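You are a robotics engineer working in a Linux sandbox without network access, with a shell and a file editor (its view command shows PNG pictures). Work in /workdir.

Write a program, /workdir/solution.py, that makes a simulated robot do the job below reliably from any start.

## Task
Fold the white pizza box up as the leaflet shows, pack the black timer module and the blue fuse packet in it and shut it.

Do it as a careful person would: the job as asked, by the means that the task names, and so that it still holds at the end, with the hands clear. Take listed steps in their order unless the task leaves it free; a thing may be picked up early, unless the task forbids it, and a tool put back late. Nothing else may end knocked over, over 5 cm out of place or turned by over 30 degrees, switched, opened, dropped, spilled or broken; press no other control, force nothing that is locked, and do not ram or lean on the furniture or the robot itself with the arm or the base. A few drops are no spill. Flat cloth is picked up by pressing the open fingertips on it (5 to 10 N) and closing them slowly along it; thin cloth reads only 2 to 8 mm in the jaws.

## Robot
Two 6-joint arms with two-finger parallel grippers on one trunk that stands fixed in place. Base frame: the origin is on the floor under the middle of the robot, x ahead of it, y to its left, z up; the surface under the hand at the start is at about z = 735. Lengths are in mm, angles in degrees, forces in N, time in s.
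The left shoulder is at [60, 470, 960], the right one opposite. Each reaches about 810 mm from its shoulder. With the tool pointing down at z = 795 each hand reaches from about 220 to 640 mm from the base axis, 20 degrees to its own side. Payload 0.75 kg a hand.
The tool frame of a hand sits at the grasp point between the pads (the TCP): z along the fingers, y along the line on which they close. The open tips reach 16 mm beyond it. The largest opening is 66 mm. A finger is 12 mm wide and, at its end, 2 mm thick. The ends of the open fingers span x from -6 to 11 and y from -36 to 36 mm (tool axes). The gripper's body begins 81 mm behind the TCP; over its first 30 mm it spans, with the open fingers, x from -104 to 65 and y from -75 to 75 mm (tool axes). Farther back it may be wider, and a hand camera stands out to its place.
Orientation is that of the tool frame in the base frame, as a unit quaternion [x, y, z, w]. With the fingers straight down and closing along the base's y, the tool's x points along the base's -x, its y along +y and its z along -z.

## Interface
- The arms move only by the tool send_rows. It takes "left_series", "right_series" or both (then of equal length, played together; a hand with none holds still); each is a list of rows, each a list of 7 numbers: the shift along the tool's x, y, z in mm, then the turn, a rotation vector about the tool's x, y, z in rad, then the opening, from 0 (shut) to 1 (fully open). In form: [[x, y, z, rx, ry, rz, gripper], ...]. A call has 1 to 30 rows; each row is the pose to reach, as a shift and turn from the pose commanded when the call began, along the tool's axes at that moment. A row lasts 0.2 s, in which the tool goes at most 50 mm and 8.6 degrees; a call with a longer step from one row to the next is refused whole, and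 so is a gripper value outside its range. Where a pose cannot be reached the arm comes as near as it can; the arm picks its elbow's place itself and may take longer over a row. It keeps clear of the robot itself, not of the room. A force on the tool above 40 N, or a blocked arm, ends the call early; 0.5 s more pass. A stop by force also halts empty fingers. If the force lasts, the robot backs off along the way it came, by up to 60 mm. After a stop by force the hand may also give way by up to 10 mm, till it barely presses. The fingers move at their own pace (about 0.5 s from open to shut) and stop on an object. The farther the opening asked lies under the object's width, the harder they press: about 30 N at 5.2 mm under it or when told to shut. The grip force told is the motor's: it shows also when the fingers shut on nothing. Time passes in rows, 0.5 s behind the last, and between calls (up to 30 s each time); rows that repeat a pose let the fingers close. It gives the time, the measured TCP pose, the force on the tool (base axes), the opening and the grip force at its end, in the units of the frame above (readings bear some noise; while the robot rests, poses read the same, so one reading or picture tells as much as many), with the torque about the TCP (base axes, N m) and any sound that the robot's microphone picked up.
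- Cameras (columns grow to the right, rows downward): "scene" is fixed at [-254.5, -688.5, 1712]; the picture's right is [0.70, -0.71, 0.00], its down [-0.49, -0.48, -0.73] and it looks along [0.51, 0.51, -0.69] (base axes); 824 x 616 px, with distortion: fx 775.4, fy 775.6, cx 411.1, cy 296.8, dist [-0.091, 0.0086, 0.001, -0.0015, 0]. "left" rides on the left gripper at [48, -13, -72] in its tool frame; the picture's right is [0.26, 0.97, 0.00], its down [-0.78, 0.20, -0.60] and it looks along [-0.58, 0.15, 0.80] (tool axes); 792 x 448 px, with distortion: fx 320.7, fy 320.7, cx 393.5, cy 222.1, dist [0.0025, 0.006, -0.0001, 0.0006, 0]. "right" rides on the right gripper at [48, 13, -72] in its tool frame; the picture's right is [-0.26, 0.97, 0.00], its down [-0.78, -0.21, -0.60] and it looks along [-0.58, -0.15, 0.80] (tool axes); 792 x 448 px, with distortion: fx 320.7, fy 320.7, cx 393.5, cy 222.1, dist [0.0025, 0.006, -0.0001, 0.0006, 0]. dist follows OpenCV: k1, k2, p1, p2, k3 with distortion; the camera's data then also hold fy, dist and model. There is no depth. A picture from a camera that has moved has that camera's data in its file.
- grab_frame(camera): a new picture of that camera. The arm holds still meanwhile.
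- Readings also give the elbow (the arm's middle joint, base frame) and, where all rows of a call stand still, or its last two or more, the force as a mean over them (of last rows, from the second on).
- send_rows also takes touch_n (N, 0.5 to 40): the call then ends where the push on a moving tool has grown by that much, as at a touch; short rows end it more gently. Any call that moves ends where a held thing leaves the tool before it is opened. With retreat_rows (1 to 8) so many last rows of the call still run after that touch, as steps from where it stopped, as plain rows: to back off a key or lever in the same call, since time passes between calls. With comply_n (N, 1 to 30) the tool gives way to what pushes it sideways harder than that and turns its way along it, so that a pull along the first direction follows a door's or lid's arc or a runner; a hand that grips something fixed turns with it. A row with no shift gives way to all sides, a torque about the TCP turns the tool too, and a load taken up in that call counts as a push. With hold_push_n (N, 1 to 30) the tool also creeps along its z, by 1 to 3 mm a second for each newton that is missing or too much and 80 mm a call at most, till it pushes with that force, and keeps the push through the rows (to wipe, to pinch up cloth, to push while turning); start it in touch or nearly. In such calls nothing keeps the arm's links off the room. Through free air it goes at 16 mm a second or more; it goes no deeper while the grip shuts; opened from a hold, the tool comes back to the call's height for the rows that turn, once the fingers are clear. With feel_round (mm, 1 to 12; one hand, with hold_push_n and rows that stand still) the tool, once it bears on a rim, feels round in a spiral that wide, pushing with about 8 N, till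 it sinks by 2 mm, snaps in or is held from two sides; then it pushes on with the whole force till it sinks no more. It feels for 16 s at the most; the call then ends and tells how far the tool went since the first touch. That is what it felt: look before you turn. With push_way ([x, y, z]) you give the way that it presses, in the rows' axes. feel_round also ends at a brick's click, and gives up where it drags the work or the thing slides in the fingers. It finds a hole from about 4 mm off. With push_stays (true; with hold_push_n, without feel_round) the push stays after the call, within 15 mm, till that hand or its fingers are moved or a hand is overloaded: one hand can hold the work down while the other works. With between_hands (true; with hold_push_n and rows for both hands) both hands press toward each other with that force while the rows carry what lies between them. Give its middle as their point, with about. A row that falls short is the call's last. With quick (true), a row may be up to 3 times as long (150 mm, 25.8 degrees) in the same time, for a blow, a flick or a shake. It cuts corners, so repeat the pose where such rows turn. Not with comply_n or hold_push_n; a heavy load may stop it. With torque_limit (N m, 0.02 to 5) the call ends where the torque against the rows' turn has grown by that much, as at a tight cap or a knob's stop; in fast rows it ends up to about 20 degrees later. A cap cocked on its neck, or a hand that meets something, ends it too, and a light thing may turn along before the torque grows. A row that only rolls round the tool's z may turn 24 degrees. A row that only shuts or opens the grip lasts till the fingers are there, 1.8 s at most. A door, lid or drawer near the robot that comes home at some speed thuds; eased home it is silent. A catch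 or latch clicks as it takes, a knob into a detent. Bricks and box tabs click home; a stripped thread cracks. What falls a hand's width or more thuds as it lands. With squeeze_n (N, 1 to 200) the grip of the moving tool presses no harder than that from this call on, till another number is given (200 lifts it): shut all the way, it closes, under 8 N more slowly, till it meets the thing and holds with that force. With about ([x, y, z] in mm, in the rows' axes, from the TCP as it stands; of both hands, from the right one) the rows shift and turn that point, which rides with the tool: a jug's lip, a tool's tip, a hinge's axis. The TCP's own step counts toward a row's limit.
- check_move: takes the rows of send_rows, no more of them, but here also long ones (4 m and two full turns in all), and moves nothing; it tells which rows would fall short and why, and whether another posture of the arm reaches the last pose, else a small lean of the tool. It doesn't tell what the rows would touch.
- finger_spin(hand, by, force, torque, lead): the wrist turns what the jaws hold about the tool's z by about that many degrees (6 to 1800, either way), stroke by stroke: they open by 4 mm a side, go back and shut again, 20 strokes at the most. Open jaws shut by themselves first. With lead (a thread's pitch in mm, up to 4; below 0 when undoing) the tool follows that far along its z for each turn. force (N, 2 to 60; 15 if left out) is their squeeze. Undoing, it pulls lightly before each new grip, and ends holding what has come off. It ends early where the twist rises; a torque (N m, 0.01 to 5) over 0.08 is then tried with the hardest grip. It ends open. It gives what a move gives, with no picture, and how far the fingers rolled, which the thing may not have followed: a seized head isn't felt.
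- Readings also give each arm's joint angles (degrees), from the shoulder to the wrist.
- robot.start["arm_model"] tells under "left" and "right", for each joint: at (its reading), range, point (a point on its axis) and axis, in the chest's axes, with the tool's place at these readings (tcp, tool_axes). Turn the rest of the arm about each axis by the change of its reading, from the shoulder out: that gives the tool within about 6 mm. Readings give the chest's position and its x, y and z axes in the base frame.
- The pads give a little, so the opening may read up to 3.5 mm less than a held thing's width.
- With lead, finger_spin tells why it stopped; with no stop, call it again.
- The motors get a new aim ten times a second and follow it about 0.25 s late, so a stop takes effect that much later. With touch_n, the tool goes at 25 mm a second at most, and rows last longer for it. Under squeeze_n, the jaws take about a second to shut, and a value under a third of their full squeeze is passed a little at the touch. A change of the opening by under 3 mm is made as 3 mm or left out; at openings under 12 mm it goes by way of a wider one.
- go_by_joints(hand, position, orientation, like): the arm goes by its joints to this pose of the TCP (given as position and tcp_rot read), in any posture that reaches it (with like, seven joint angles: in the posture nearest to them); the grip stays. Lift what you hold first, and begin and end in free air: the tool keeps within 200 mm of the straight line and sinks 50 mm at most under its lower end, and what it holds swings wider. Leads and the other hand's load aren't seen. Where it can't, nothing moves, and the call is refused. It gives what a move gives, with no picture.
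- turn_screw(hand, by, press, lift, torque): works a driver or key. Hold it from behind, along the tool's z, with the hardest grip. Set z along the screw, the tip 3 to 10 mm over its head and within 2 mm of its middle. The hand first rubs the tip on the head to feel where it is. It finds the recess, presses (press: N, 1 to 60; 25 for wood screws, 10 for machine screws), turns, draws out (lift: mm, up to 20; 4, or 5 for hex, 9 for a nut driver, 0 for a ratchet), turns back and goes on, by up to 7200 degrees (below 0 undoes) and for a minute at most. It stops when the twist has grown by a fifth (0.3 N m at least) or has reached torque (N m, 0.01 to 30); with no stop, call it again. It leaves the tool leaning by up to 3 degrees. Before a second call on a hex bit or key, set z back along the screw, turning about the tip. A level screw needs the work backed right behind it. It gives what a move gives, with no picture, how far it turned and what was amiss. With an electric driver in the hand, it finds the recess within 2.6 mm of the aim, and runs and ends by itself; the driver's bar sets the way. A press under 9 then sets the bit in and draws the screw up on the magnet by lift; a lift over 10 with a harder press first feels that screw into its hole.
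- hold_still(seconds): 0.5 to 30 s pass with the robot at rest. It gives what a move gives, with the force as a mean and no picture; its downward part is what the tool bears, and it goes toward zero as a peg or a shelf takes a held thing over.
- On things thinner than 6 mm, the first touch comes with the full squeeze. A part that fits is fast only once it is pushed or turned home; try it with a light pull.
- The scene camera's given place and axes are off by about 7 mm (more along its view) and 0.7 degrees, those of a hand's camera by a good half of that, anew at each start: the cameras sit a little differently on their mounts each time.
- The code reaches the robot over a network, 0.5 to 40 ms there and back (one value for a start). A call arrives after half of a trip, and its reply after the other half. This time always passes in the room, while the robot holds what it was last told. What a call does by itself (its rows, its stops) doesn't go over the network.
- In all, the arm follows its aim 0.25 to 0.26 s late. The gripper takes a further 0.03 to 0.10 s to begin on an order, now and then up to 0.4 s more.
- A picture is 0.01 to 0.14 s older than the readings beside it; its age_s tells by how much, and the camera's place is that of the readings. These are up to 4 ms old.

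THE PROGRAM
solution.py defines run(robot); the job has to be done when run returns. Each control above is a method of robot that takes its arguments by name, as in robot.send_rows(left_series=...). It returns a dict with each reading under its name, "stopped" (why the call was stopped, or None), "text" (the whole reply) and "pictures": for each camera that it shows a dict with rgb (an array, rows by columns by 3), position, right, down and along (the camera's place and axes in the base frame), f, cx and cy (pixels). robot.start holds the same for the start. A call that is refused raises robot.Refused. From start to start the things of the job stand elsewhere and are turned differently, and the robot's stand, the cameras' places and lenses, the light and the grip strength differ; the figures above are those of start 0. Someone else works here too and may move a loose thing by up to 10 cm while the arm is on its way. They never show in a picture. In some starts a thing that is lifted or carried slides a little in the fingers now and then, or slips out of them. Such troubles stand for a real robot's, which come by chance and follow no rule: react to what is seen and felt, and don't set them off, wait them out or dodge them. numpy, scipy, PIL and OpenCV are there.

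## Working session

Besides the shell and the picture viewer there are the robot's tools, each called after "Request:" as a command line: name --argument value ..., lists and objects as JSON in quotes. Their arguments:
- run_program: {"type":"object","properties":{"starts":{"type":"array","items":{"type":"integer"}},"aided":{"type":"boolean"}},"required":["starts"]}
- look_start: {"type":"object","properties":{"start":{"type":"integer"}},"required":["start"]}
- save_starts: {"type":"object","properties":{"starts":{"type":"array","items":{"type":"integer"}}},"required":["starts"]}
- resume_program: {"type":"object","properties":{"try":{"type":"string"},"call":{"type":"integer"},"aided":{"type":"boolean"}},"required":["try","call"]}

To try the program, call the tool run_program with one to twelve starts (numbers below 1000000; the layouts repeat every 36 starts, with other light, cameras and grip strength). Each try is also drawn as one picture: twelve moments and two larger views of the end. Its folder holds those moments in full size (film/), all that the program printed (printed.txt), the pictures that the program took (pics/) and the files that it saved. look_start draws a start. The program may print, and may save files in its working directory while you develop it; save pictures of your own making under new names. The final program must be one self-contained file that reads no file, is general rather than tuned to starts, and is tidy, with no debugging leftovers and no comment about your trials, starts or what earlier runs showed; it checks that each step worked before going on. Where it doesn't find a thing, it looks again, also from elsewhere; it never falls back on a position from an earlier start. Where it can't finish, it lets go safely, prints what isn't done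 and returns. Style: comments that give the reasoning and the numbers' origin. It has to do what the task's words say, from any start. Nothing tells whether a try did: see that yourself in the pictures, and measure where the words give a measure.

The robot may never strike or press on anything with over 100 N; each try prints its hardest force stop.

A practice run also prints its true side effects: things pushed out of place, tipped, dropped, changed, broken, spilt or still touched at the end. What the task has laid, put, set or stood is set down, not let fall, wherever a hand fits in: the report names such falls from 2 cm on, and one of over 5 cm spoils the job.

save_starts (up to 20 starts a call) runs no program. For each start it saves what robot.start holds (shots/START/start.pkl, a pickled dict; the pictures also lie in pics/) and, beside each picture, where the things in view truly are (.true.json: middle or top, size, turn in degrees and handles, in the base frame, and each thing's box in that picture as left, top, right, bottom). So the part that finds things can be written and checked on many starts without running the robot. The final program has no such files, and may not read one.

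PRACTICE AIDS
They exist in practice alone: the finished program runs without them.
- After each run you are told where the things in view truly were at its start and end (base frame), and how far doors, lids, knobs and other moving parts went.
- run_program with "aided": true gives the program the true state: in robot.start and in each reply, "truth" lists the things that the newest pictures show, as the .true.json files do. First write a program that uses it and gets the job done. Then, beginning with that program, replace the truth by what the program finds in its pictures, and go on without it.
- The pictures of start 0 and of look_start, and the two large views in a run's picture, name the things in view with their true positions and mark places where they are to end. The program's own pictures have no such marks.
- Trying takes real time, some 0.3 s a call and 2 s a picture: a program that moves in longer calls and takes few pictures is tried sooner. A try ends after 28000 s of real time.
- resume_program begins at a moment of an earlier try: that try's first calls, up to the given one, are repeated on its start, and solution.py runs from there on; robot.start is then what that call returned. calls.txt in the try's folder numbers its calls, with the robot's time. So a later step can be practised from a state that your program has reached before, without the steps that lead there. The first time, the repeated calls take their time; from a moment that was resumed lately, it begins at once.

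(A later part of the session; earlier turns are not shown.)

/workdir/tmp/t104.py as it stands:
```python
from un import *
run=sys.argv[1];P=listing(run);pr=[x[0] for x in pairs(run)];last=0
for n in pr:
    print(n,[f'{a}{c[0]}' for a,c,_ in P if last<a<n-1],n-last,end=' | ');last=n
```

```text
Next: ear front ear+
Next: ear front ear-
Next: ear back ear-
Next: ear back ear+
Next: tip front
That went wrong: the arms would touch
Next: roll front
Next: tip flap
Next: fold flap
Next: tip wing-
Next: tip wing+
Next: fold wing+
Next: fold wing-
Next: ear back ear+
Next: raise back
Next: pack timer module
Next: pack fuse packet
Next: shut lid
The box is folded, packed and shut.

start 445: the program ran to its end; ended at 1297 s after 573 calls; force stops 0; side effects: none; picture: runs/077_start445/film.png
truly, at the start (base frame, mm): white pizza box middle [461.0, 6.0, 736.0], turned 14.0 degrees; black timer module middle [300.0, -239.0, 752.0], turned 64.0 degrees; white pizza box inside top [461.0, 8.0, 738.0], turned 14.0 degrees; blue fuse packet middle [372.0, -274.0, 752.0], turned 64.0 degrees; small goods board middle [340.0, -259.0, 739.0], turned 64.0 degrees; white pizza box left front ear middle [373.0, -104.0, 736.0], turned to -0.0 degrees (shut 90.0, open 0.0); yellow towel middle [559.0, -387.0, 759.0], its own corners [[577.0, -303.0, 738.0], [633.0, -393.0, 740.0], [591.0, -537.0, 748.0], [582.0, -322.0, 775.0]], 24% lying open; white pizza box inner wall middle [494.0, -122.0, 736.0], turned to 0.0 degrees (shut 90.0, open 0.0); white pizza box wall top middle [488.0, -98.0, 736.0], turned to -0.0 degrees (shut 90.0, open 0.0); white pizza box left back ear middle [331.0, 58.0, 736.0], turned to 0.0 degrees (shut 90.0, open 0.0); white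 pizza box left lid wing middle [321.0, 140.0, 736.0], turned to 0.0 degrees (shut 90.0, open 0.0); white pizza box front wall middle [482.0, -74.0, 736.0], turned to -0.0 degrees (shut 90.0, open 0.0); white pizza box left side middle [351.0, -22.0, 736.0], turned to 0.0 degrees (shut 90.0, open 0.0); white pizza box back wall middle [441.0, 87.0, 736.0], turned to -0.0 degrees (shut 90.0, open 0.0); white pizza box lid middle [421.0, 163.0, 736.0], turned to -0.0 degrees (shut 90.0, open 0.0); white pizza box lid flap middle [403.0, 234.0, 736.0], turned to 0.0 degrees (shut 90.0, open 0.0)
truly, at the end (base frame, mm): white pizza box middle [400.0, -42.0, 736.0], turned 28.0 degrees; white pizza box inside top [400.0, -41.0, 738.0], turned 28.0 degrees; white pizza box wall top middle [428.0, -94.0, 780.0], turned to 82.0 degrees (shut 90.0, open 0.0); white pizza box left front ear middle [371.0, -124.0, 758.0], turned to 89.5 degrees (shut 90.0, open 0.0); white pizza box left lid wing middle [322.0, -78.0, 760.0], turned to 93.8 degrees (shut 90.0, open 0.0); white pizza box left side middle [319.0, -85.0, 758.0], turned to 89.8 degrees (shut 90.0, open 0.0); white pizza box lid middle [397.0, -36.0, 776.0], turned to 96.0 degrees (shut 90.0, open 0.0); white pizza box inner wall middle [426.0, -91.0, 759.0], turned to 96.9 degrees (shut 90.0, open 0.0); white pizza box front wall middle [429.0, -97.0, 758.0], turned to 89.4 degrees (shut 90.0, open 0.0); white pizza box lid flap middle [424.0, -87.0, 756.0], turned to 83.5 degrees (shut 90.0, open 0.0); white pizza box left back ear middle [314.0, -22.0, 758.0], turned to 89.7 degrees (shut 90.0, open 0.0); white pizza box right front ear middle [485.0, -64.0, 758.0], turned to 89.5 degrees (shut 90.0, open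 0.0); white pizza box back wall middle [371.0, 13.0, 758.0], turned to 87.3 degrees (shut 90.0, open 0.0); small goods board middle [340.0, -259.0, 739.0], turned 64.0 degrees; white pizza box right lid wing middle [475.0, 3.0, 760.0], turned to 90.8 degrees (shut 90.0, open 0.0); white pizza box right side middle [481.0, 0.0, 758.0], turned to 89.7 degrees (shut 90.0, open 0.0)
truly, parts that move: white pizza box left front ear turns from 90 (shut) to 0 (open) degrees: -0 at the start, -8.7 to 145.9 on the way, 89.5 at the end; white pizza box inner wall turns from 90 (shut) to 0 (open) degrees: 0 at the start, 0 to 111.5 on the way, 96.9 at the end; white pizza box wall top turns from 90 (shut) to 0 (open) degrees: -0 at the start, -0 to 82.1 on the way, 82 at the end; white pizza box left back ear turns from 90 (shut) to 0 (open) degrees: 0 at the start, -8.7 to 153.4 on the way, 89.7 at the end; white pizza box left lid wing turns from 90 (shut) to 0 (open) degrees: 0 at the start, 0 to 159.9 on the way, 93.8 at the end; white pizza box front wall turns from 90 (shut) to 0 (open) degrees: -0 at the start, -0.1 to 91.7 on the way, 89.4 at the end; white pizza box left side turns from 90 (shut) to 0 (open) degrees: 0 at the start, 0 to 138.2 on the way, 89.8 at the end; white pizza box back wall turns from 90 (shut) to 0 (open) degrees: -0 at the start, -0.6 to 90.7 on the way, 87.3 at the end
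Next: lift side-
Next: lift side+
Next: fold side-
Next: fold side+
Next: ear front ear+
Next: ear front ear-
Next: ear back ear-
Next: ear back ear+
Next: tip front
Next: roll front
Next: tip flap
Next: fold flap
Next: tip wing-
Next: tip wing+
Next: fold wing+
Next: fold wing-
Next: raise back
Next: pack timer module
Next: pack fuse packet
Next: shut lid
The box is folded, packed and shut.

start 448: the program ran to its end; ended at 1301 s after 561 calls; force stops 0; side effects: none; picture: runs/077_start448/film.png
truly, at the start (base frame, mm): white pizza box middle [471.0, 52.0, 736.0], turned -25.0 degrees; black timer module middle [366.0, -232.0, 752.0], turned 95.0 degrees; white pizza box inside top [472.0, 54.0, 738.0], turned -25.0 degrees; blue fuse packet middle [446.0, -226.0, 752.0], turned 95.0 degrees; white pizza box left side middle [368.0, 99.0, 736.0], turned to 0.0 degrees (shut 90.0, open 0.0); white pizza box left back ear middle [403.0, 174.0, 736.0], turned to 0.0 degrees (shut 90.0, open 0.0); white pizza box left front ear middle [333.0, 22.0, 736.0], turned to -0.0 degrees (shut 90.0, open 0.0); small goods board middle [411.0, -229.0, 739.0], turned 95.0 degrees; white pizza box left lid wing middle [446.0, 244.0, 736.0], turned to 0.0 degrees (shut 90.0, open 0.0); white pizza box back wall middle [506.0, 128.0, 736.0], turned to -0.0 degrees (shut 90.0, open 0.0); white pizza box front wall middle [436.0, -24.0, 736.0], turned to -0.0 degrees (shut 90.0, open 0.0); white pizza box wall top middle [426.0, -46.0, 736.0], turned to -0.0 degrees (shut 90.0, open 0.0); white pizza box inner wall middle [416.0, -68.0, 736.0], turned to 0.0 degrees (shut 90.0, open 0.0); white pizza box lid middle [539.0, 199.0, 736.0], turned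 to -0.0 degrees (shut 90.0, open 0.0); white pizza box right front ear middle [538.0, -73.0, 736.0], turned to -0.0 degrees (shut 90.0, open 0.0); white pizza box right side middle [574.0, 5.0, 736.0], turned to 0.0 degrees (shut 90.0, open 0.0)
truly, at the end (base frame, mm): white pizza box inside top [363.0, -35.0, 738.0], turned 0.0 degrees; white pizza box wall top middle [363.0, -95.0, 780.0], turned to 83.5 degrees (shut 90.0, open 0.0); white pizza box front wall middle [363.0, -99.0, 758.0], turned to 89.3 degrees (shut 90.0, open 0.0); white pizza box inner wall middle [363.0, -92.0, 759.0], turned to 95.5 degrees (shut 90.0, open 0.0); white pizza box lid flap middle [363.0, -87.0, 756.0], turned to 83.8 degrees (shut 90.0, open 0.0); white pizza box lid middle [363.0, -30.0, 776.0], turned to 95.8 degrees (shut 90.0, open 0.0); white pizza box left lid wing middle [277.0, -31.0, 761.0], turned to 91.6 degrees (shut 90.0, open 0.0); white pizza box left side middle [272.0, -37.0, 758.0], turned to 91.5 degrees (shut 90.0, open 0.0); white pizza box right lid wing middle [449.0, -32.0, 761.0], turned to 96.1 degrees (shut 90.0, open 0.0); white pizza box right side middle [455.0, -37.0, 758.0], turned to 89.8 degrees (shut 90.0, open 0.0); small goods board middle [411.0, -229.0, 739.0], turned 95.0 degrees; white pizza box back wall middle [364.0, 26.0, 758.0], turned to 87.3 degrees (shut 90.0, open 0.0); yellow towel middle [609.0, -437.0, 759.0], its own corners [[627.0, -353.0, 738.0], [683.0, -443.0, 740.0], [641.0, -587.0, 748.0], [632.0, -372.0, 775.0]], 24% lying open
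truly, parts that move: white pizza box left side turns from 90 (shut) to 0 (open) degrees: 0 at the start, 0 to 144.9 on the way, 91.5 at the end; white pizza box left back ear turns from 90 (shut) to 0 (open) degrees: 0 at the start, -24.7 to 152.8 on the way, 90 at the end; white pizza box left front ear turns from 90 (shut) to 0 (open) degrees: -0 at the start, -24.8 to 145.8 on the way, 89.6 at the end; white pizza box left lid wing turns from 90 (shut) to 0 (open) degrees: 0 at the start, 0 to 156.9 on the way, 91.6 at the end; white pizza box back wall turns from 90 (shut) to 0 (open) degrees: -0 at the start, -1.8 to 90.6 on the way, 87.3 at the end; white pizza box front wall turns from 90 (shut) to 0 (open) degrees: -0 at the start, -0.1 to 91.3 on the way, 89.3 at the end; white pizza box wall top turns from 90 (shut) to 0 (open) degrees: -0 at the start, -0.1 to 83.7 on the way, 83.5 at the end; white pizza box inner wall turns from 90 (shut) to 0 (open) degrees: 0 at the start, -0.2 to 111 on the way, 95.5 at the end
Next: lift side-
Next: lift side+
Next: fold side-
Next: fold side+
Next: ear front ear+
Next: ear front ear-
Next: ear back ear-
Next: ear back ear+
Next: tip front
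Next: roll front
Next: tip flap
Next: fold flap
Next: fold flap
Next: tip wing-
Next: tip wing+
Next: fold wing+
Next: fold wing-
Next: raise back
Next: pack timer module
Next: pack fuse packet
Next: shut lid
The box is folded, packed and shut.

start 451: the program ran to its end; ended at 1398 s after 620 calls; force stops 0; side effects: none; picture: runs/077_start451/film.png
truly, at the start (base frame, mm): white pizza box middle [473.0, 16.0, 736.0], turned -1.0 degrees; black timer module middle [518.0, -222.0, 752.0], turned -96.0 degrees; white pizza box inside top [473.0, 18.0, 738.0], turned -1.0 degrees; blue fuse packet middle [439.0, -213.0, 752.0], turned -96.0 degrees; white pizza box left back ear middle [361.0, 100.0, 736.0], turned to 0.0 degrees (shut 90.0, open 0.0); white pizza box left side middle [359.0, 18.0, 736.0], turned to 0.0 degrees (shut 90.0, open 0.0); white pizza box left lid wing middle [373.0, 182.0, 736.0], turned to 0.0 degrees (shut 90.0, open 0.0); white pizza box left front ear middle [358.0, -67.0, 736.0], turned to -0.0 degrees (shut 90.0, open 0.0); white pizza box back wall middle [474.0, 99.0, 736.0], turned to -0.0 degrees (shut 90.0, open 0.0); white pizza box lid middle [475.0, 177.0, 736.0], turned to -0.0 degrees (shut 90.0, open 0.0); white pizza box front wall middle [471.0, -67.0, 736.0], turned to -0.0 degrees (shut 90.0, open 0.0); white pizza box wall top middle [471.0, -92.0, 736.0], turned to -0.0 degrees (shut 90.0, open 0.0); white pizza box inner wall middle [470.0, -117.0, 736.0], turned to 0.0 degrees (shut 90.0, open 0.0); small goods board middle [473.0, -217.0, 739.0], turned -96.0 degrees; white pizza box lid flap middle [477.0, 251.0, 736.0], turned to 0.0 degrees (shut 90.0, open 0.0); white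 pizza box right back ear middle [587.0, 97.0, 736.0], turned to 0.0 degrees (shut 90.0, open 0.0)
truly, at the end (base frame, mm): white pizza box middle [366.0, -41.0, 736.0], turned -1.0 degrees; white pizza box inside top [366.0, -39.0, 738.0], turned -1.0 degrees; white pizza box wall top middle [365.0, -99.0, 780.0], turned to 82.0 degrees (shut 90.0, open 0.0); white pizza box front wall middle [365.0, -103.0, 758.0], turned to 89.4 degrees (shut 90.0, open 0.0); white pizza box inner wall middle [365.0, -95.0, 759.0], turned to 97.0 degrees (shut 90.0, open 0.0); white pizza box lid flap middle [365.0, -91.0, 756.0], turned to 83.5 degrees (shut 90.0, open 0.0); white pizza box lid middle [366.0, -34.0, 776.0], turned to 96.0 degrees (shut 90.0, open 0.0); white pizza box left lid wing middle [281.0, -35.0, 760.0], turned to 98.3 degrees (shut 90.0, open 0.0); white pizza box left side middle [274.0, -40.0, 758.0], turned to 89.8 degrees (shut 90.0, open 0.0); white pizza box right lid wing middle [452.0, -36.0, 760.0], turned to 94.9 degrees (shut 90.0, open 0.0); white pizza box right side middle [457.0, -42.0, 758.0], turned to 90.0 degrees (shut 90.0, open 0.0); white pizza box back wall middle [366.0, 22.0, 758.0], turned to 87.3 degrees (shut 90.0, open 0.0); small goods board middle [473.0, -217.0, 739.0], turned -96.0 degrees; box leaflet middle [747.0, 83.0, 868.0], turned -92.0 degrees; yellow towel middle [609.0, -437.0, 759.0], its own corners [[627.0, -353.0, 738.0], [683.0, -443.0, 740.0], [641.0, -587.0, 748.0], [632.0, -372.0, 775.0]], 24% lying open
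truly, parts that move: white pizza box left back ear turns from 90 (shut) to 0 (open) degrees: 0 at the start, -14.9 to 151.7 on the way, 89.3 at the end; white pizza box left side turns from 90 (shut) to 0 (open) degrees: 0 at the start, 0 to 141.5 on the way, 89.8 at the end; white pizza box left lid wing turns from 90 (shut) to 0 (open) degrees: 0 at the start, 0 to 166.3 on the way, 98.3 at the end; white pizza box left front ear turns from 90 (shut) to 0 (open) degrees: -0 at the start, -14.9 to 145.9 on the way, 89.5 at the end; white pizza box back wall turns from 90 (shut) to 0 (open) degrees: -0 at the start, -1.6 to 90.6 on the way, 87.3 at the end; white pizza box lid turns from 90 (shut) to 0 (open) degrees: -0 at the start, -0.1 to 96 on the way, 96 at the end; white pizza box front wall turns from 90 (shut) to 0 (open) degrees: -0 at the start, -0.1 to 91.7 on the way, 89.4 at the end; white pizza box wall top turns from 90 (shut) to 0 (open) degrees: -0 at the start, -0.1 to 82.2 on the way, 82 at the end
Next: lift side-
Next: lift side-
Next: lift side+
Next: fold side-
Next: fold side+
Next: ear front ear+
Next: ear front ear-
Next: ear back ear-
Next: ear back ear+
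Next: tip front
Next: roll front
Next: tip flap
Next: fold flap
Next: tip wing-
Next: tip wing+
Next: fold wing+
Next: fold wing-
Next: raise back
Next: pack timer module
Next: pack fuse packet
Next: shut lid
The box is folded, packed and shut.

start 456: the program ran to its end; ended at 1378 s after 620 calls; force stops 0; side effects: none; picture: runs/077_start456/film.png
truly, at the start (base frame, mm): white pizza box middle [410.0, 40.0, 736.0], turned -12.0 degrees; black timer module middle [401.0, -249.0, 752.0], turned -50.0 degrees; white pizza box inside top [411.0, 42.0, 738.0], turned -12.0 degrees; blue fuse packet middle [340.0, -301.0, 752.0], turned -50.0 degrees; white pizza box left side middle [300.0, 63.0, 736.0], turned to 0.0 degrees (shut 90.0, open 0.0); small goods board middle [367.0, -278.0, 739.0], turned -50.0 degrees; white pizza box left back ear middle [316.0, 144.0, 736.0], turned to 0.0 degrees (shut 90.0, open 0.0); white pizza box back wall middle [427.0, 122.0, 736.0], turned to -0.0 degrees (shut 90.0, open 0.0); white pizza box left front ear middle [283.0, -21.0, 736.0], turned to -0.0 degrees (shut 90.0, open 0.0); white pizza box front wall middle [394.0, -41.0, 736.0], turned to -0.0 degrees (shut 90.0, open 0.0); white pizza box wall top middle [389.0, -66.0, 736.0], turned to -0.0 degrees (shut 90.0, open 0.0); white pizza box left lid wing middle [343.0, 221.0, 736.0], turned to 0.0 degrees (shut 90.0, open 0.0); white pizza box inner wall middle [384.0, -90.0, 736.0], turned to 0.0 degrees (shut 90.0, open 0.0); white pizza box lid middle [443.0, 198.0, 736.0], turned to -0.0 degrees (shut 90.0, open 0.0); white pizza box right side middle [521.0, 18.0, 736.0], turned to 0.0 degrees (shut 90.0, open 0.0); white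 pizza box right back ear middle [538.0, 99.0, 736.0], turned to 0.0 degrees (shut 90.0, open 0.0)
truly, at the end (base frame, mm): white pizza box inside top [371.0, -15.0, 738.0], turned 0.0 degrees; white pizza box wall top middle [371.0, -75.0, 780.0], turned to 82.3 degrees (shut 90.0, open 0.0); white pizza box front wall middle [371.0, -79.0, 758.0], turned to 89.4 degrees (shut 90.0, open 0.0); white pizza box inner wall middle [371.0, -71.0, 759.0], turned to 96.7 degrees (shut 90.0, open 0.0); white pizza box lid middle [371.0, -10.0, 776.0], turned to 96.0 degrees (shut 90.0, open 0.0); white pizza box lid flap middle [371.0, -67.0, 756.0], turned to 83.6 degrees (shut 90.0, open 0.0); white pizza box back wall middle [371.0, 46.0, 758.0], turned to 87.4 degrees (shut 90.0, open 0.0); white pizza box left lid wing middle [286.0, -12.0, 760.0], turned to 95.2 degrees (shut 90.0, open 0.0); white pizza box left side middle [280.0, -17.0, 758.0], turned to 89.8 degrees (shut 90.0, open 0.0); white pizza box right lid wing middle [456.0, -11.0, 760.0], turned to 98.4 degrees (shut 90.0, open 0.0); white pizza box right side middle [463.0, -17.0, 758.0], turned to 89.8 degrees (shut 90.0, open 0.0); small goods board middle [367.0, -278.0, 739.0], turned -50.0 degrees
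truly, parts that move: white pizza box left side turns from 90 (shut) to 0 (open) degrees: 0 at the start, 0 to 141.9 on the way, 89.8 at the end; white pizza box left back ear turns from 90 (shut) to 0 (open) degrees: 0 at the start, -16.8 to 152.8 on the way, 89.7 at the end; white pizza box back wall turns from 90 (shut) to 0 (open) degrees: -0 at the start, -2.4 to 90.6 on the way, 87.4 at the end; white pizza box left front ear turns from 90 (shut) to 0 (open) degrees: -0 at the start, -16.8 to 145.9 on the way, 89.5 at the end; white pizza box front wall turns from 90 (shut) to 0 (open) degrees: -0 at the start, -0.4 to 91.9 on the way, 89.4 at the end; white pizza box wall top turns from 90 (shut) to 0 (open) degrees: -0 at the start, -0 to 82.4 on the way, 82.3 at the end; white pizza box left lid wing turns from 90 (shut) to 0 (open) degrees: 0 at the start, 0 to 161 on the way, 95.2 at the end; white pizza box inner wall turns from 90 (shut) to 0 (open) degrees: 0 at the start, 0 to 110.6 on the way, 96.7 at the end
Next: lift side-
Next: lift side-
Next: lift side-
Next: lift side+
Next: fold side-
Next: fold side+
Next: ear front ear+
Next: ear front ear-
Next: ear back ear-
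Next: ear back ear+
Next: tip front
Next: roll front
Next: tip flap
Next: fold flap
Next: tip wing-
Next: tip wing+
Next: fold wing+
Next: fold wing-
Next: raise back
Next: pack timer module
Next: pack fuse packet
Next: shut lid
The box is folded, packed and shut.

start 459: the program ran to its end; ended at 1175 s after 518 calls; force stops 0; side effects: none; picture: runs/077_start459/film.png
truly, at the start (base frame, mm): white pizza box middle [411.0, 18.0, 736.0], turned 1.0 degrees; black timer module middle [358.0, -266.0, 752.0], turned -113.0 degrees; white pizza box inside top [411.0, 20.0, 738.0], turned 1.0 degrees; small goods board middle [317.0, -248.0, 739.0], turned -113.0 degrees; white pizza box inner wall middle [414.0, -114.0, 736.0], turned to 0.0 degrees (shut 90.0, open 0.0); white pizza box left back ear middle [296.0, 98.0, 736.0], turned to 0.0 degrees (shut 90.0, open 0.0); yellow towel middle [559.0, -437.0, 759.0], its own corners [[577.0, -353.0, 738.0], [633.0, -443.0, 740.0], [591.0, -587.0, 748.0], [582.0, -372.0, 775.0]], 24% lying open; white pizza box wall top middle [414.0, -90.0, 736.0], turned to -0.0 degrees (shut 90.0, open 0.0); white pizza box back wall middle [409.0, 101.0, 736.0], turned to -0.0 degrees (shut 90.0, open 0.0); white pizza box left side middle [298.0, 15.0, 736.0], turned to 0.0 degrees (shut 90.0, open 0.0); white pizza box left lid wing middle [304.0, 180.0, 736.0], turned to 0.0 degrees (shut 90.0, open 0.0); white pizza box lid middle [407.0, 179.0, 736.0], turned to -0.0 degrees (shut 90.0, open 0.0); white pizza box front wall middle [413.0, -65.0, 736.0], turned to -0.0 degrees (shut 90.0, open 0.0); white pizza box right front ear middle [526.0, -65.0, 736.0], turned to -0.0 degrees (shut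 90.0, open 0.0); white pizza box left front ear middle [300.0, -70.0, 736.0], turned to -0.0 degrees (shut 90.0, open 0.0); white pizza box lid flap middle [406.0, 253.0, 736.0], turned to 0.0 degrees (shut 90.0, open 0.0)
truly, at the end (base frame, mm): white pizza box middle [393.0, -41.0, 736.0], turned 30.0 degrees; white pizza box inside top [393.0, -40.0, 738.0], turned 30.0 degrees; white pizza box wall top middle [422.0, -92.0, 780.0], turned to 83.2 degrees (shut 90.0, open 0.0); white pizza box left lid wing middle [317.0, -79.0, 761.0], turned to 95.3 degrees (shut 90.0, open 0.0); white pizza box left side middle [314.0, -86.0, 758.0], turned to 91.1 degrees (shut 90.0, open 0.0); white pizza box lid middle [390.0, -35.0, 777.0], turned to 95.5 degrees (shut 90.0, open 0.0); white pizza box inner wall middle [420.0, -89.0, 759.0], turned to 95.8 degrees (shut 90.0, open 0.0); white pizza box front wall middle [424.0, -95.0, 758.0], turned to 89.4 degrees (shut 90.0, open 0.0); white pizza box lid flap middle [418.0, -85.0, 757.0], turned to 84.0 degrees (shut 90.0, open 0.0); white pizza box left back ear middle [307.0, -23.0, 757.0], turned to 89.6 degrees (shut 90.0, open 0.0); white pizza box right front ear middle [478.0, -60.0, 758.0], turned to 89.5 degrees (shut 90.0, open 0.0); white pizza box back wall middle [363.0, 13.0, 758.0], turned to 87.3 degrees (shut 90.0, open 0.0); small goods board middle [317.0, -248.0, 739.0], turned -113.0 degrees; white pizza box right lid wing middle [465.0, 5.0, 761.0], turned to 97.4 degrees (shut 90.0, open 0.0); white pizza box right side middle [473.0, 4.0, 758.0], turned to 89.7 degrees (shut 90.0, open 0.0); white pizza box right back ear middle [423.0, 43.0, 758.0], turned to 89.3 degrees (shut 90.0, open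 0.0)
truly, parts that move: white pizza box inner wall turns from 90 (shut) to 0 (open) degrees: 0 at the start, 0 to 110.3 on the way, 95.8 at the end; white pizza box left back ear turns from 90 (shut) to 0 (open) degrees: 0 at the start, -12.4 to 153.6 on the way, 89.6 at the end; white pizza box wall top turns from 90 (shut) to 0 (open) degrees: -0 at the start, -0.1 to 83.2 on the way, 83.2 at the end; white pizza box back wall turns from 90 (shut) to 0 (open) degrees: -0 at the start, -2.3 to 90.7 on the way, 87.3 at the end; white pizza box left side turns from 90 (shut) to 0 (open) degrees: 0 at the start, 0 to 140.2 on the way, 91.1 at the end; white pizza box left lid wing turns from 90 (shut) to 0 (open) degrees: 0 at the start, 0 to 163.6 on the way, 95.3 at the end; white pizza box lid turns from 90 (shut) to 0 (open) degrees: -0 at the start, -0.1 to 95.5 on the way, 95.5 at the end; white pizza box front wall turns from 90 (shut) to 0 (open) degrees: -0 at the start, -0.1 to 91.3 on the way, 89.4 at the end
Next: lift side-
Next: lift side+
Next: fold side-
Next: fold side+
Next: ear front ear+
Next: ear front ear-
Next: ear back ear-
Next: ear back ear+
Next: tip front
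Next: roll front
Next: tip flap
Next: fold flap
Next: tip wing-
Next: tip wing+
Next: fold wing+
Next: fold wing-
Next: raise back
Next: pack timer module
Next: pack fuse packet
Next: shut lid
The box is folded, packed and shut.

start 462: the program ran to its end; ended at 1567 s after 690 calls; force stops 0; side effects: none; picture: runs/077_start462/film.png
truly, at the start (base frame, mm): white pizza box middle [446.0, -4.0, 736.0], turned 38.0 degrees; black timer module middle [353.0, -299.0, 752.0], turned 153.0 degrees; white pizza box inside top [445.0, -2.0, 738.0], turned 38.0 degrees; blue fuse packet middle [390.0, -228.0, 752.0], turned 153.0 degrees; small goods board middle [374.0, -259.0, 739.0], turned 153.0 degrees; white pizza box left lid wing middle [265.0, 64.0, 736.0], turned to 0.0 degrees (shut 90.0, open 0.0); white pizza box left front ear middle [409.0, -140.0, 736.0], turned to -0.0 degrees (shut 90.0, open 0.0); white pizza box left back ear middle [307.0, -7.0, 736.0], turned to 0.0 degrees (shut 90.0, open 0.0); white pizza box lid middle [348.0, 124.0, 736.0], turned to -0.0 degrees (shut 90.0, open 0.0); white pizza box back wall middle [396.0, 62.0, 736.0], turned to -0.0 degrees (shut 90.0, open 0.0); white pizza box lid flap middle [303.0, 183.0, 736.0], turned to -0.0 degrees (shut 90.0, open 0.0); white pizza box left side middle [357.0, -73.0, 736.0], turned to 0.0 degrees (shut 90.0, open 0.0); white pizza box right lid wing middle [428.0, 189.0, 736.0], turned to 0.0 degrees (shut 90.0, open 0.0); white pizza box wall top middle [512.0, -89.0, 736.0], turned to -0.0 degrees (shut 90.0, open 0.0); white pizza box inner wall middle [527.0, -109.0, 736.0], turned to -0.0 degrees (shut 90.0, open 0.0); white pizza box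 front wall middle [497.0, -70.0, 736.0], turned to -0.0 degrees (shut 90.0, open 0.0)
truly, at the end (base frame, mm): white pizza box inside top [368.0, -40.0, 738.0], turned 0.0 degrees; white pizza box wall top middle [368.0, -100.0, 780.0], turned to 86.9 degrees (shut 90.0, open 0.0); white pizza box front wall middle [368.0, -103.0, 758.0], turned to 89.3 degrees (shut 90.0, open 0.0); white pizza box inner wall middle [368.0, -96.0, 759.0], turned to 92.1 degrees (shut 90.0, open 0.0); white pizza box lid middle [368.0, -34.0, 776.0], turned to 96.0 degrees (shut 90.0, open 0.0); white pizza box lid flap middle [368.0, -91.0, 756.0], turned to 83.5 degrees (shut 90.0, open 0.0); white pizza box left lid wing middle [282.0, -36.0, 760.0], turned to 93.5 degrees (shut 90.0, open 0.0); white pizza box left side middle [276.0, -41.0, 758.0], turned to 89.8 degrees (shut 90.0, open 0.0); white pizza box right lid wing middle [455.0, -36.0, 760.0], turned to 89.1 degrees (shut 90.0, open 0.0); white pizza box right side middle [459.0, -41.0, 758.0], turned to 90.9 degrees (shut 90.0, open 0.0); white pizza box back wall middle [368.0, 21.0, 758.0], turned to 87.3 degrees (shut 90.0, open 0.0); small goods board middle [374.0, -259.0, 739.0], turned 153.0 degrees; box leaflet middle [741.0, 128.0, 868.0], turned -77.0 degrees; yellow towel middle [609.0, -437.0, 759.0], its own corners [[627.0, -353.0, 738.0], [683.0, -443.0, 740.0], [641.0, -587.0, 748.0], [632.0, -372.0, 775.0]], 24% lying open
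truly, parts that move: white pizza box left lid wing turns from 90 (shut) to 0 (open) degrees: 0 at the start, 0 to 159.3 on the way, 93.5 at the end; white pizza box left front ear turns from 90 (shut) to 0 (open) degrees: -0 at the start, -8.2 to 146.7 on the way, 89.5 at the end; white pizza box left back ear turns from 90 (shut) to 0 (open) degrees: 0 at the start, -8.2 to 152.8 on the way, 89.5 at the end; white pizza box lid turns from 90 (shut) to 0 (open) degrees: -0 at the start, -0.3 to 96 on the way, 96 at the end; white pizza box back wall turns from 90 (shut) to 0 (open) degrees: -0 at the start, -2 to 90.6 on the way, 87.3 at the end; white pizza box lid flap turns from 90 (shut) to 0 (open) degrees: -0 at the start, -0 to 103.2 on the way, 83.5 at the end; white pizza box left side turns from 90 (shut) to 0 (open) degrees: 0 at the start, -0.1 to 137.9 on the way, 89.8 at the end; white pizza box right lid wing turns from 90 (shut) to 0 (open) degrees: 0 at the start, 0 to 153.8 on the way, 89.1 at the end
Next: lift side-
Next: lift side+
Next: fold side-
Next: fold side+
Next: ear front ear+
Next: ear front ear-
Next: ear back ear-
Next: ear back ear+
Next: tip front
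Next: roll front
Next: tip flap
That went wrong: stopped in row 6 (left hand): the held thing left the tool; the commanded pose is now the measured one
Next: tip flap
That went wrong: stopped in row 7 (left hand): the held thing left the tool; the commanded pose is now the measured one
Next: tip flap
Next: fold flap
Next: tip wing-
Next: tip wing+
Next: fold wing+
Next: fold wing-
Next: ear back ear+
Next: raise back
Next: pack timer module
That went wrong: the timer module is no longer where it was
Next: pack timer module
Next: pack fuse packet
Next: shut lid
The box is folded, packed and shut.

start 465: the program ran to its end; ended at 1468 s after 517 calls; force stops 0; side effects: ship kit was pushed out of place; picture: runs/077_start465/film.png
truly, at the start (base frame, mm): white pizza box middle [401.0, 39.0, 736.0], turned -3.0 degrees; black timer module middle [427.0, -329.0, 752.0], turned -172.0 degrees; white pizza box inside top [401.0, 41.0, 738.0], turned -3.0 degrees; blue fuse packet middle [416.0, -250.0, 752.0], turned -172.0 degrees; white pizza box left side middle [288.0, 46.0, 736.0], turned to 0.0 degrees (shut 90.0, open 0.0); white pizza box left back ear middle [293.0, 128.0, 736.0], turned to 0.0 degrees (shut 90.0, open 0.0); small goods board middle [421.0, -284.0, 739.0], turned -172.0 degrees; white pizza box left front ear middle [283.0, -39.0, 736.0], turned to -0.0 degrees (shut 90.0, open 0.0); white pizza box inner wall middle [393.0, -93.0, 736.0], turned to 0.0 degrees (shut 90.0, open 0.0); white pizza box back wall middle [405.0, 122.0, 736.0], turned to -0.0 degrees (shut 90.0, open 0.0); white pizza box left lid wing middle [308.0, 209.0, 736.0], turned to 0.0 degrees (shut 90.0, open 0.0); white pizza box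 wall top middle [394.0, -69.0, 736.0], turned to -0.0 degrees (shut 90.0, open 0.0); white pizza box front wall middle [396.0, -44.0, 736.0], turned to -0.0 degrees (shut 90.0, open 0.0); white pizza box lid middle [410.0, 200.0, 736.0], turned to -0.0 degrees (shut 90.0, open 0.0); white pizza box right front ear middle [508.0, -53.0, 736.0], turned to -0.0 degrees (shut 90.0, open 0.0); white pizza box right side middle [514.0, 32.0, 736.0], turned to 0.0 degrees (shut 90.0, open 0.0)
truly, at the end (base frame, mm): white pizza box middle [389.0, -219.0, 736.0], turned 2.0 degrees; black timer module middle [357.0, -209.0, 746.0], turned -178.0 degrees; white pizza box inside top [389.0, -217.0, 738.0], turned 2.0 degrees; blue fuse packet middle [428.0, -209.0, 746.0], turned -88.0 degrees; white pizza box lid flap middle [382.0, -31.0, 845.0], turned to 52.2 degrees (shut 90.0, open 0.0); white pizza box left lid wing middle [299.0, -86.0, 808.0], turned to 95.1 degrees (shut 90.0, open 0.0); white pizza box lid middle [384.0, -76.0, 794.0], turned to 4.5 degrees (shut 90.0, open 0.0); white pizza box left back ear middle [320.0, -163.0, 757.0], turned to 89.3 degrees (shut 90.0, open 0.0); white pizza box right lid wing middle [469.0, -80.0, 808.0], turned to 98.5 degrees (shut 90.0, open 0.0); white pizza box left side middle [298.0, -222.0, 758.0], turned to 91.7 degrees (shut 90.0, open 0.0); white pizza box back wall middle [386.0, -139.0, 748.0], turned to 32.5 degrees (shut 90.0, open 0.0); white pizza box wall top middle [391.0, -277.0, 780.0], turned to 82.1 degrees (shut 90.0, open 0.0); white pizza box right back ear middle [454.0, -158.0, 758.0], turned to 89.1 degrees (shut 90.0, open 0.0); white pizza box left front ear middle [327.0, -280.0, 757.0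], turned to 89.6 degrees (shut 90.0, open 0.0); white pizza box inner wall middle [391.0, -274.0, 759.0], turned to 96.8 degrees (shut 90.0, open 0.0); white pizza box front wall middle [391.0, -281.0, 758.0], turned to 89.4 degrees (shut 90.0, open 0.0)
truly, parts that move: white pizza box left side turns from 90 (shut) to 0 (open) degrees: 0 at the start, 0 to 138.8 on the way, 91.7 at the end; white pizza box left back ear turns from 90 (shut) to 0 (open) degrees: 0 at the start, -9.6 to 152.9 on the way, 89.3 at the end; white pizza box left front ear turns from 90 (shut) to 0 (open) degrees: -0 at the start, -9.6 to 146.1 on the way, 89.6 at the end; white pizza box inner wall turns from 90 (shut) to 0 (open) degrees: 0 at the start, 0 to 116.3 on the way, 96.8 at the end; white pizza box back wall turns from 90 (shut) to 0 (open) degrees: -0 at the start, -1.7 to 83.9 on the way, 32.5 at the end; white pizza box left lid wing turns from 90 (shut) to 0 (open) degrees: 0 at the start, 0 to 161.6 on the way, 95.1 at the end; white pizza box wall top turns from 90 (shut) to 0 (open) degrees: -0 at the start, -0 to 82.2 on the way, 82.1 at the end; white pizza box front wall turns from 90 (shut) to 0 (open) degrees: -0 at the start, -0.1 to 91.8 on the way, 89.4 at the end
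Next: lift side-
Next: lift side+
Next: fold side-
Next: fold side+
Next: ear front ear+
Next: ear front ear-
Next: ear back ear-
Next: ear back ear+
Next: tip front
Next: roll front
Next: tip flap
Next: fold flap
Next: tip wing-
Next: tip wing+
Next: fold wing+
Next: fold wing-
Next: raise back
Next: pack timer module
Next: pack fuse packet
Next: shut lid
That went wrong: the box was not seen
That went wrong: the box was not seen
That went wrong: the box was not seen
That went wrong: the box was not seen
That went wrong: the box was not seen
That went wrong: the box was not seen
That went wrong: the box was not seen
That went wrong: the box was not seen
That went wrong: the box was not seen
Stopped, since the box was not found again. Not done: shut lid.
```

```bash
cd /workdir && tail -42 runs/077_start465/calls.txt | cut -c1-150 | head -30; ./py tmp/t104.py 077_start465 | tr '|' '\n' | tail -15; ls runs/077_start465/film
```

```text
476 1166.0 s send_rows
477 1167.0 s send_rows
478 1167.9 s send_rows
479 1168.9 s send_rows
480 1169.9 s send_rows
481 1170.8 s send_rows
482 1171.8 s send_rows
483 1172.8 s send_rows
484 1173.7 s send_rows
485 1174.6 s send_rows
486 1175.9 s send_rows
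487 1178.0 s send_rows
488 1188.5 s hold_still
489 1191.7 s send_rows
490 1198.3 s send_rows
491 1200.4 s send_rows
492 1200.4 s grab_frame
493 1200.4 s grab_frame
494 1234.5 s send_rows
495 1234.5 s grab_frame
496 1234.6 s grab_frame
497 1267.1 s send_rows
498 1267.1 s grab_frame
499 1267.1 s grab_frame
500 1299.6 s send_rows
501 1299.6 s grab_frame
502 1299.7 s grab_frame
503 1333.4 s send_rows
504 1333.4 s grab_frame
505 1333.4 s grab_frame
 436 ['423l', '425r'] 16 
 451 ['439r'] 15 
 464 ['454r', '456l'] 13 
 489 ['468r', '470r', '475r', '479r', '486r'] 25 
 512 ['493r', '495r', '497r', '501r', '509r'] 23 
 546 ['516r', '518l'] 34 
 550 [] 4 
 553 [] 3 
 557 [] 4 
 560 [] 3 
 564 [] 4 
 567 [] 3 
 570 [] 3 
 574 [] 4 
 00_0s.png
01_45s.png
02_83s.png
03_153s.png
04_223s.png
05_330s.png
06_462s.png
07_643s.png
08_844s.png
09_1086s.png
10_1300s.png
11_1468s.png
```

View /workdir/runs/077_start465/film.png

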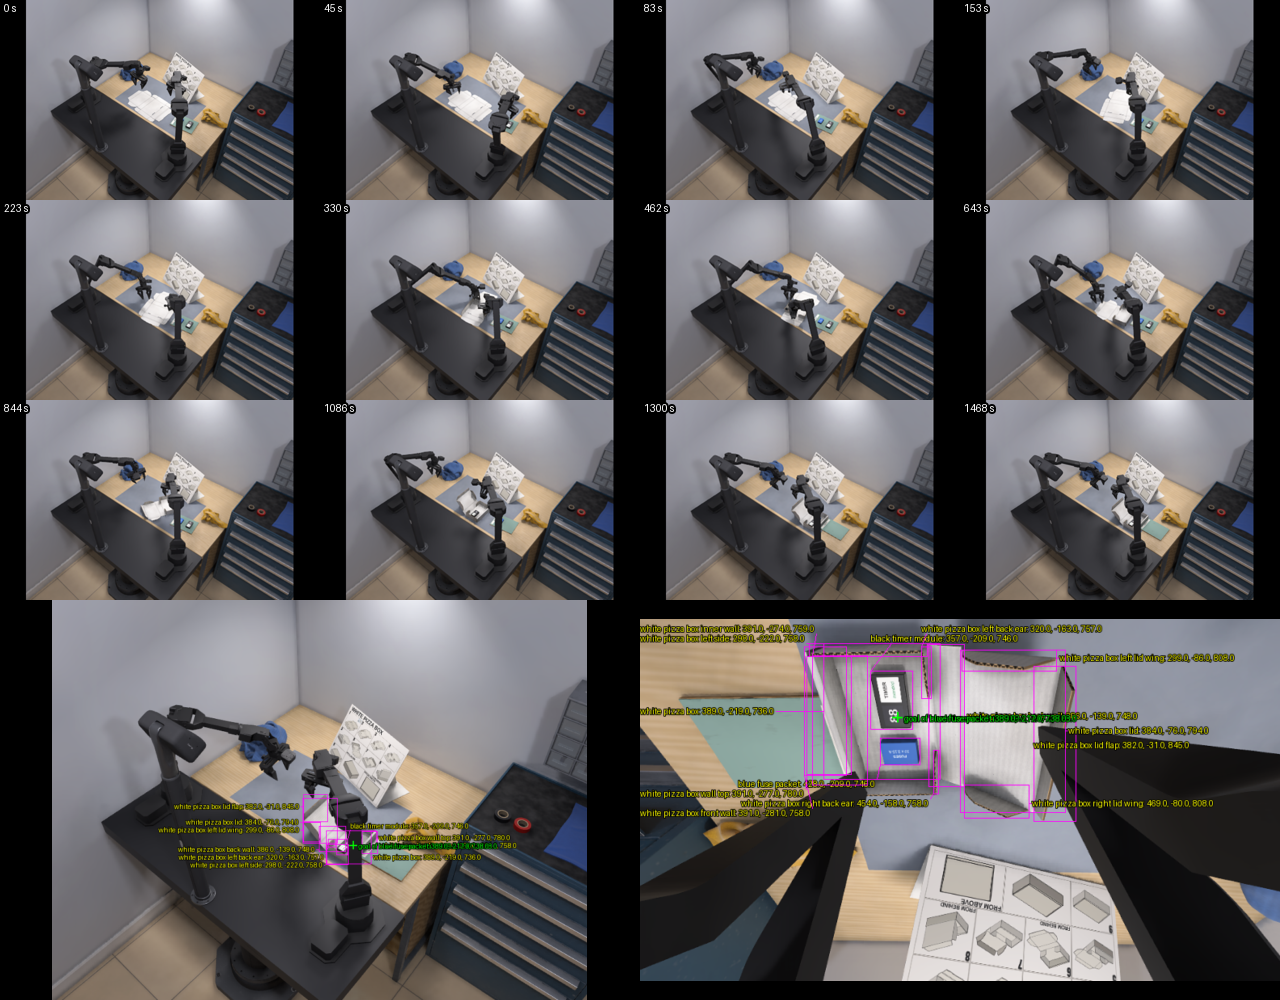

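```bash
cd /workdir; cmp solution.py final_076.py && echo same; python3 tmp/t80.py 077 "{432:(322,-78),434:(382,-39),437:(398,-34),440:(404,-60),442:(371,-35),445:(400,-41),448:(363,-35),451:(366,-39),456:(371,-15),459:(393,-40),462:(368,-40)}"; cat tmp/t80.py; python3 tmp/lint.py solution.py; wc solution.py
```

```text
same
import sys,glob,json,cv2,numpy as np
# last look before the lid was closed, and the last look of all, for each try of a run
def crop(p,c):
    j=json.load(open(p[:-3]+'json'));im=cv2.imread(p);d=np.array(c)-j['position'];z=d@j['along']
    x,y=j['f']*(d@j['right'])/z+j['cx'],j['f']*(d@j['down'])/z+j['cy'];k=200/(j['f']*290/z)
    return cv2.warpAffine(im,np.array([[k,0,100-k*x],[0,k,100-k*y]]),(200,200))
C=eval(sys.argv[2]);rows=[]
for s,c in C.items():
    P=sorted(glob.glob(f'runs/{sys.argv[1]}_start{s}/pics/*.png'),key=lambda p:int(p.split('/')[-1].split('_')[0]))
    r=np.hstack([crop(P[i],[*c,760]) for i in(-8,-7,-2,-1)]);cv2.putText(r,str(s),(4,18),0,.6,(0,0,255),2);rows.append(r)
if len(rows)%2: rows.append(rows[0]*0)
cv2.imwrite('tmp/o.png',np.vstack([np.hstack(rows[i:i+2]) for i in range(0,len(rows),2)]))
unused local elbow forearm_balls 168
unused local wrist forearm_balls 168
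unused local b gaps 173
unused local p0 rows 282
unused local R0 rows 282
unused local p play 436
unused local R play 436
unused local width play 436
unused local i panel_points 519
unused local guess track 868
unused local place lookouts 1108
unused local axes lookouts 1108
unused local part genexpr 1272
unused local last gaps_to 1280
unused local u __init__ 1539
unused local v __init__ 1539
unused local s __init__ 1539
unused local flat work 1550
unused local square reach 1854
unused globals {'j', '_', 'run'}
stored never read set()
read never defined {'append', 'extend'}
longest line 139
  2251  15341 116293 solution.py
```

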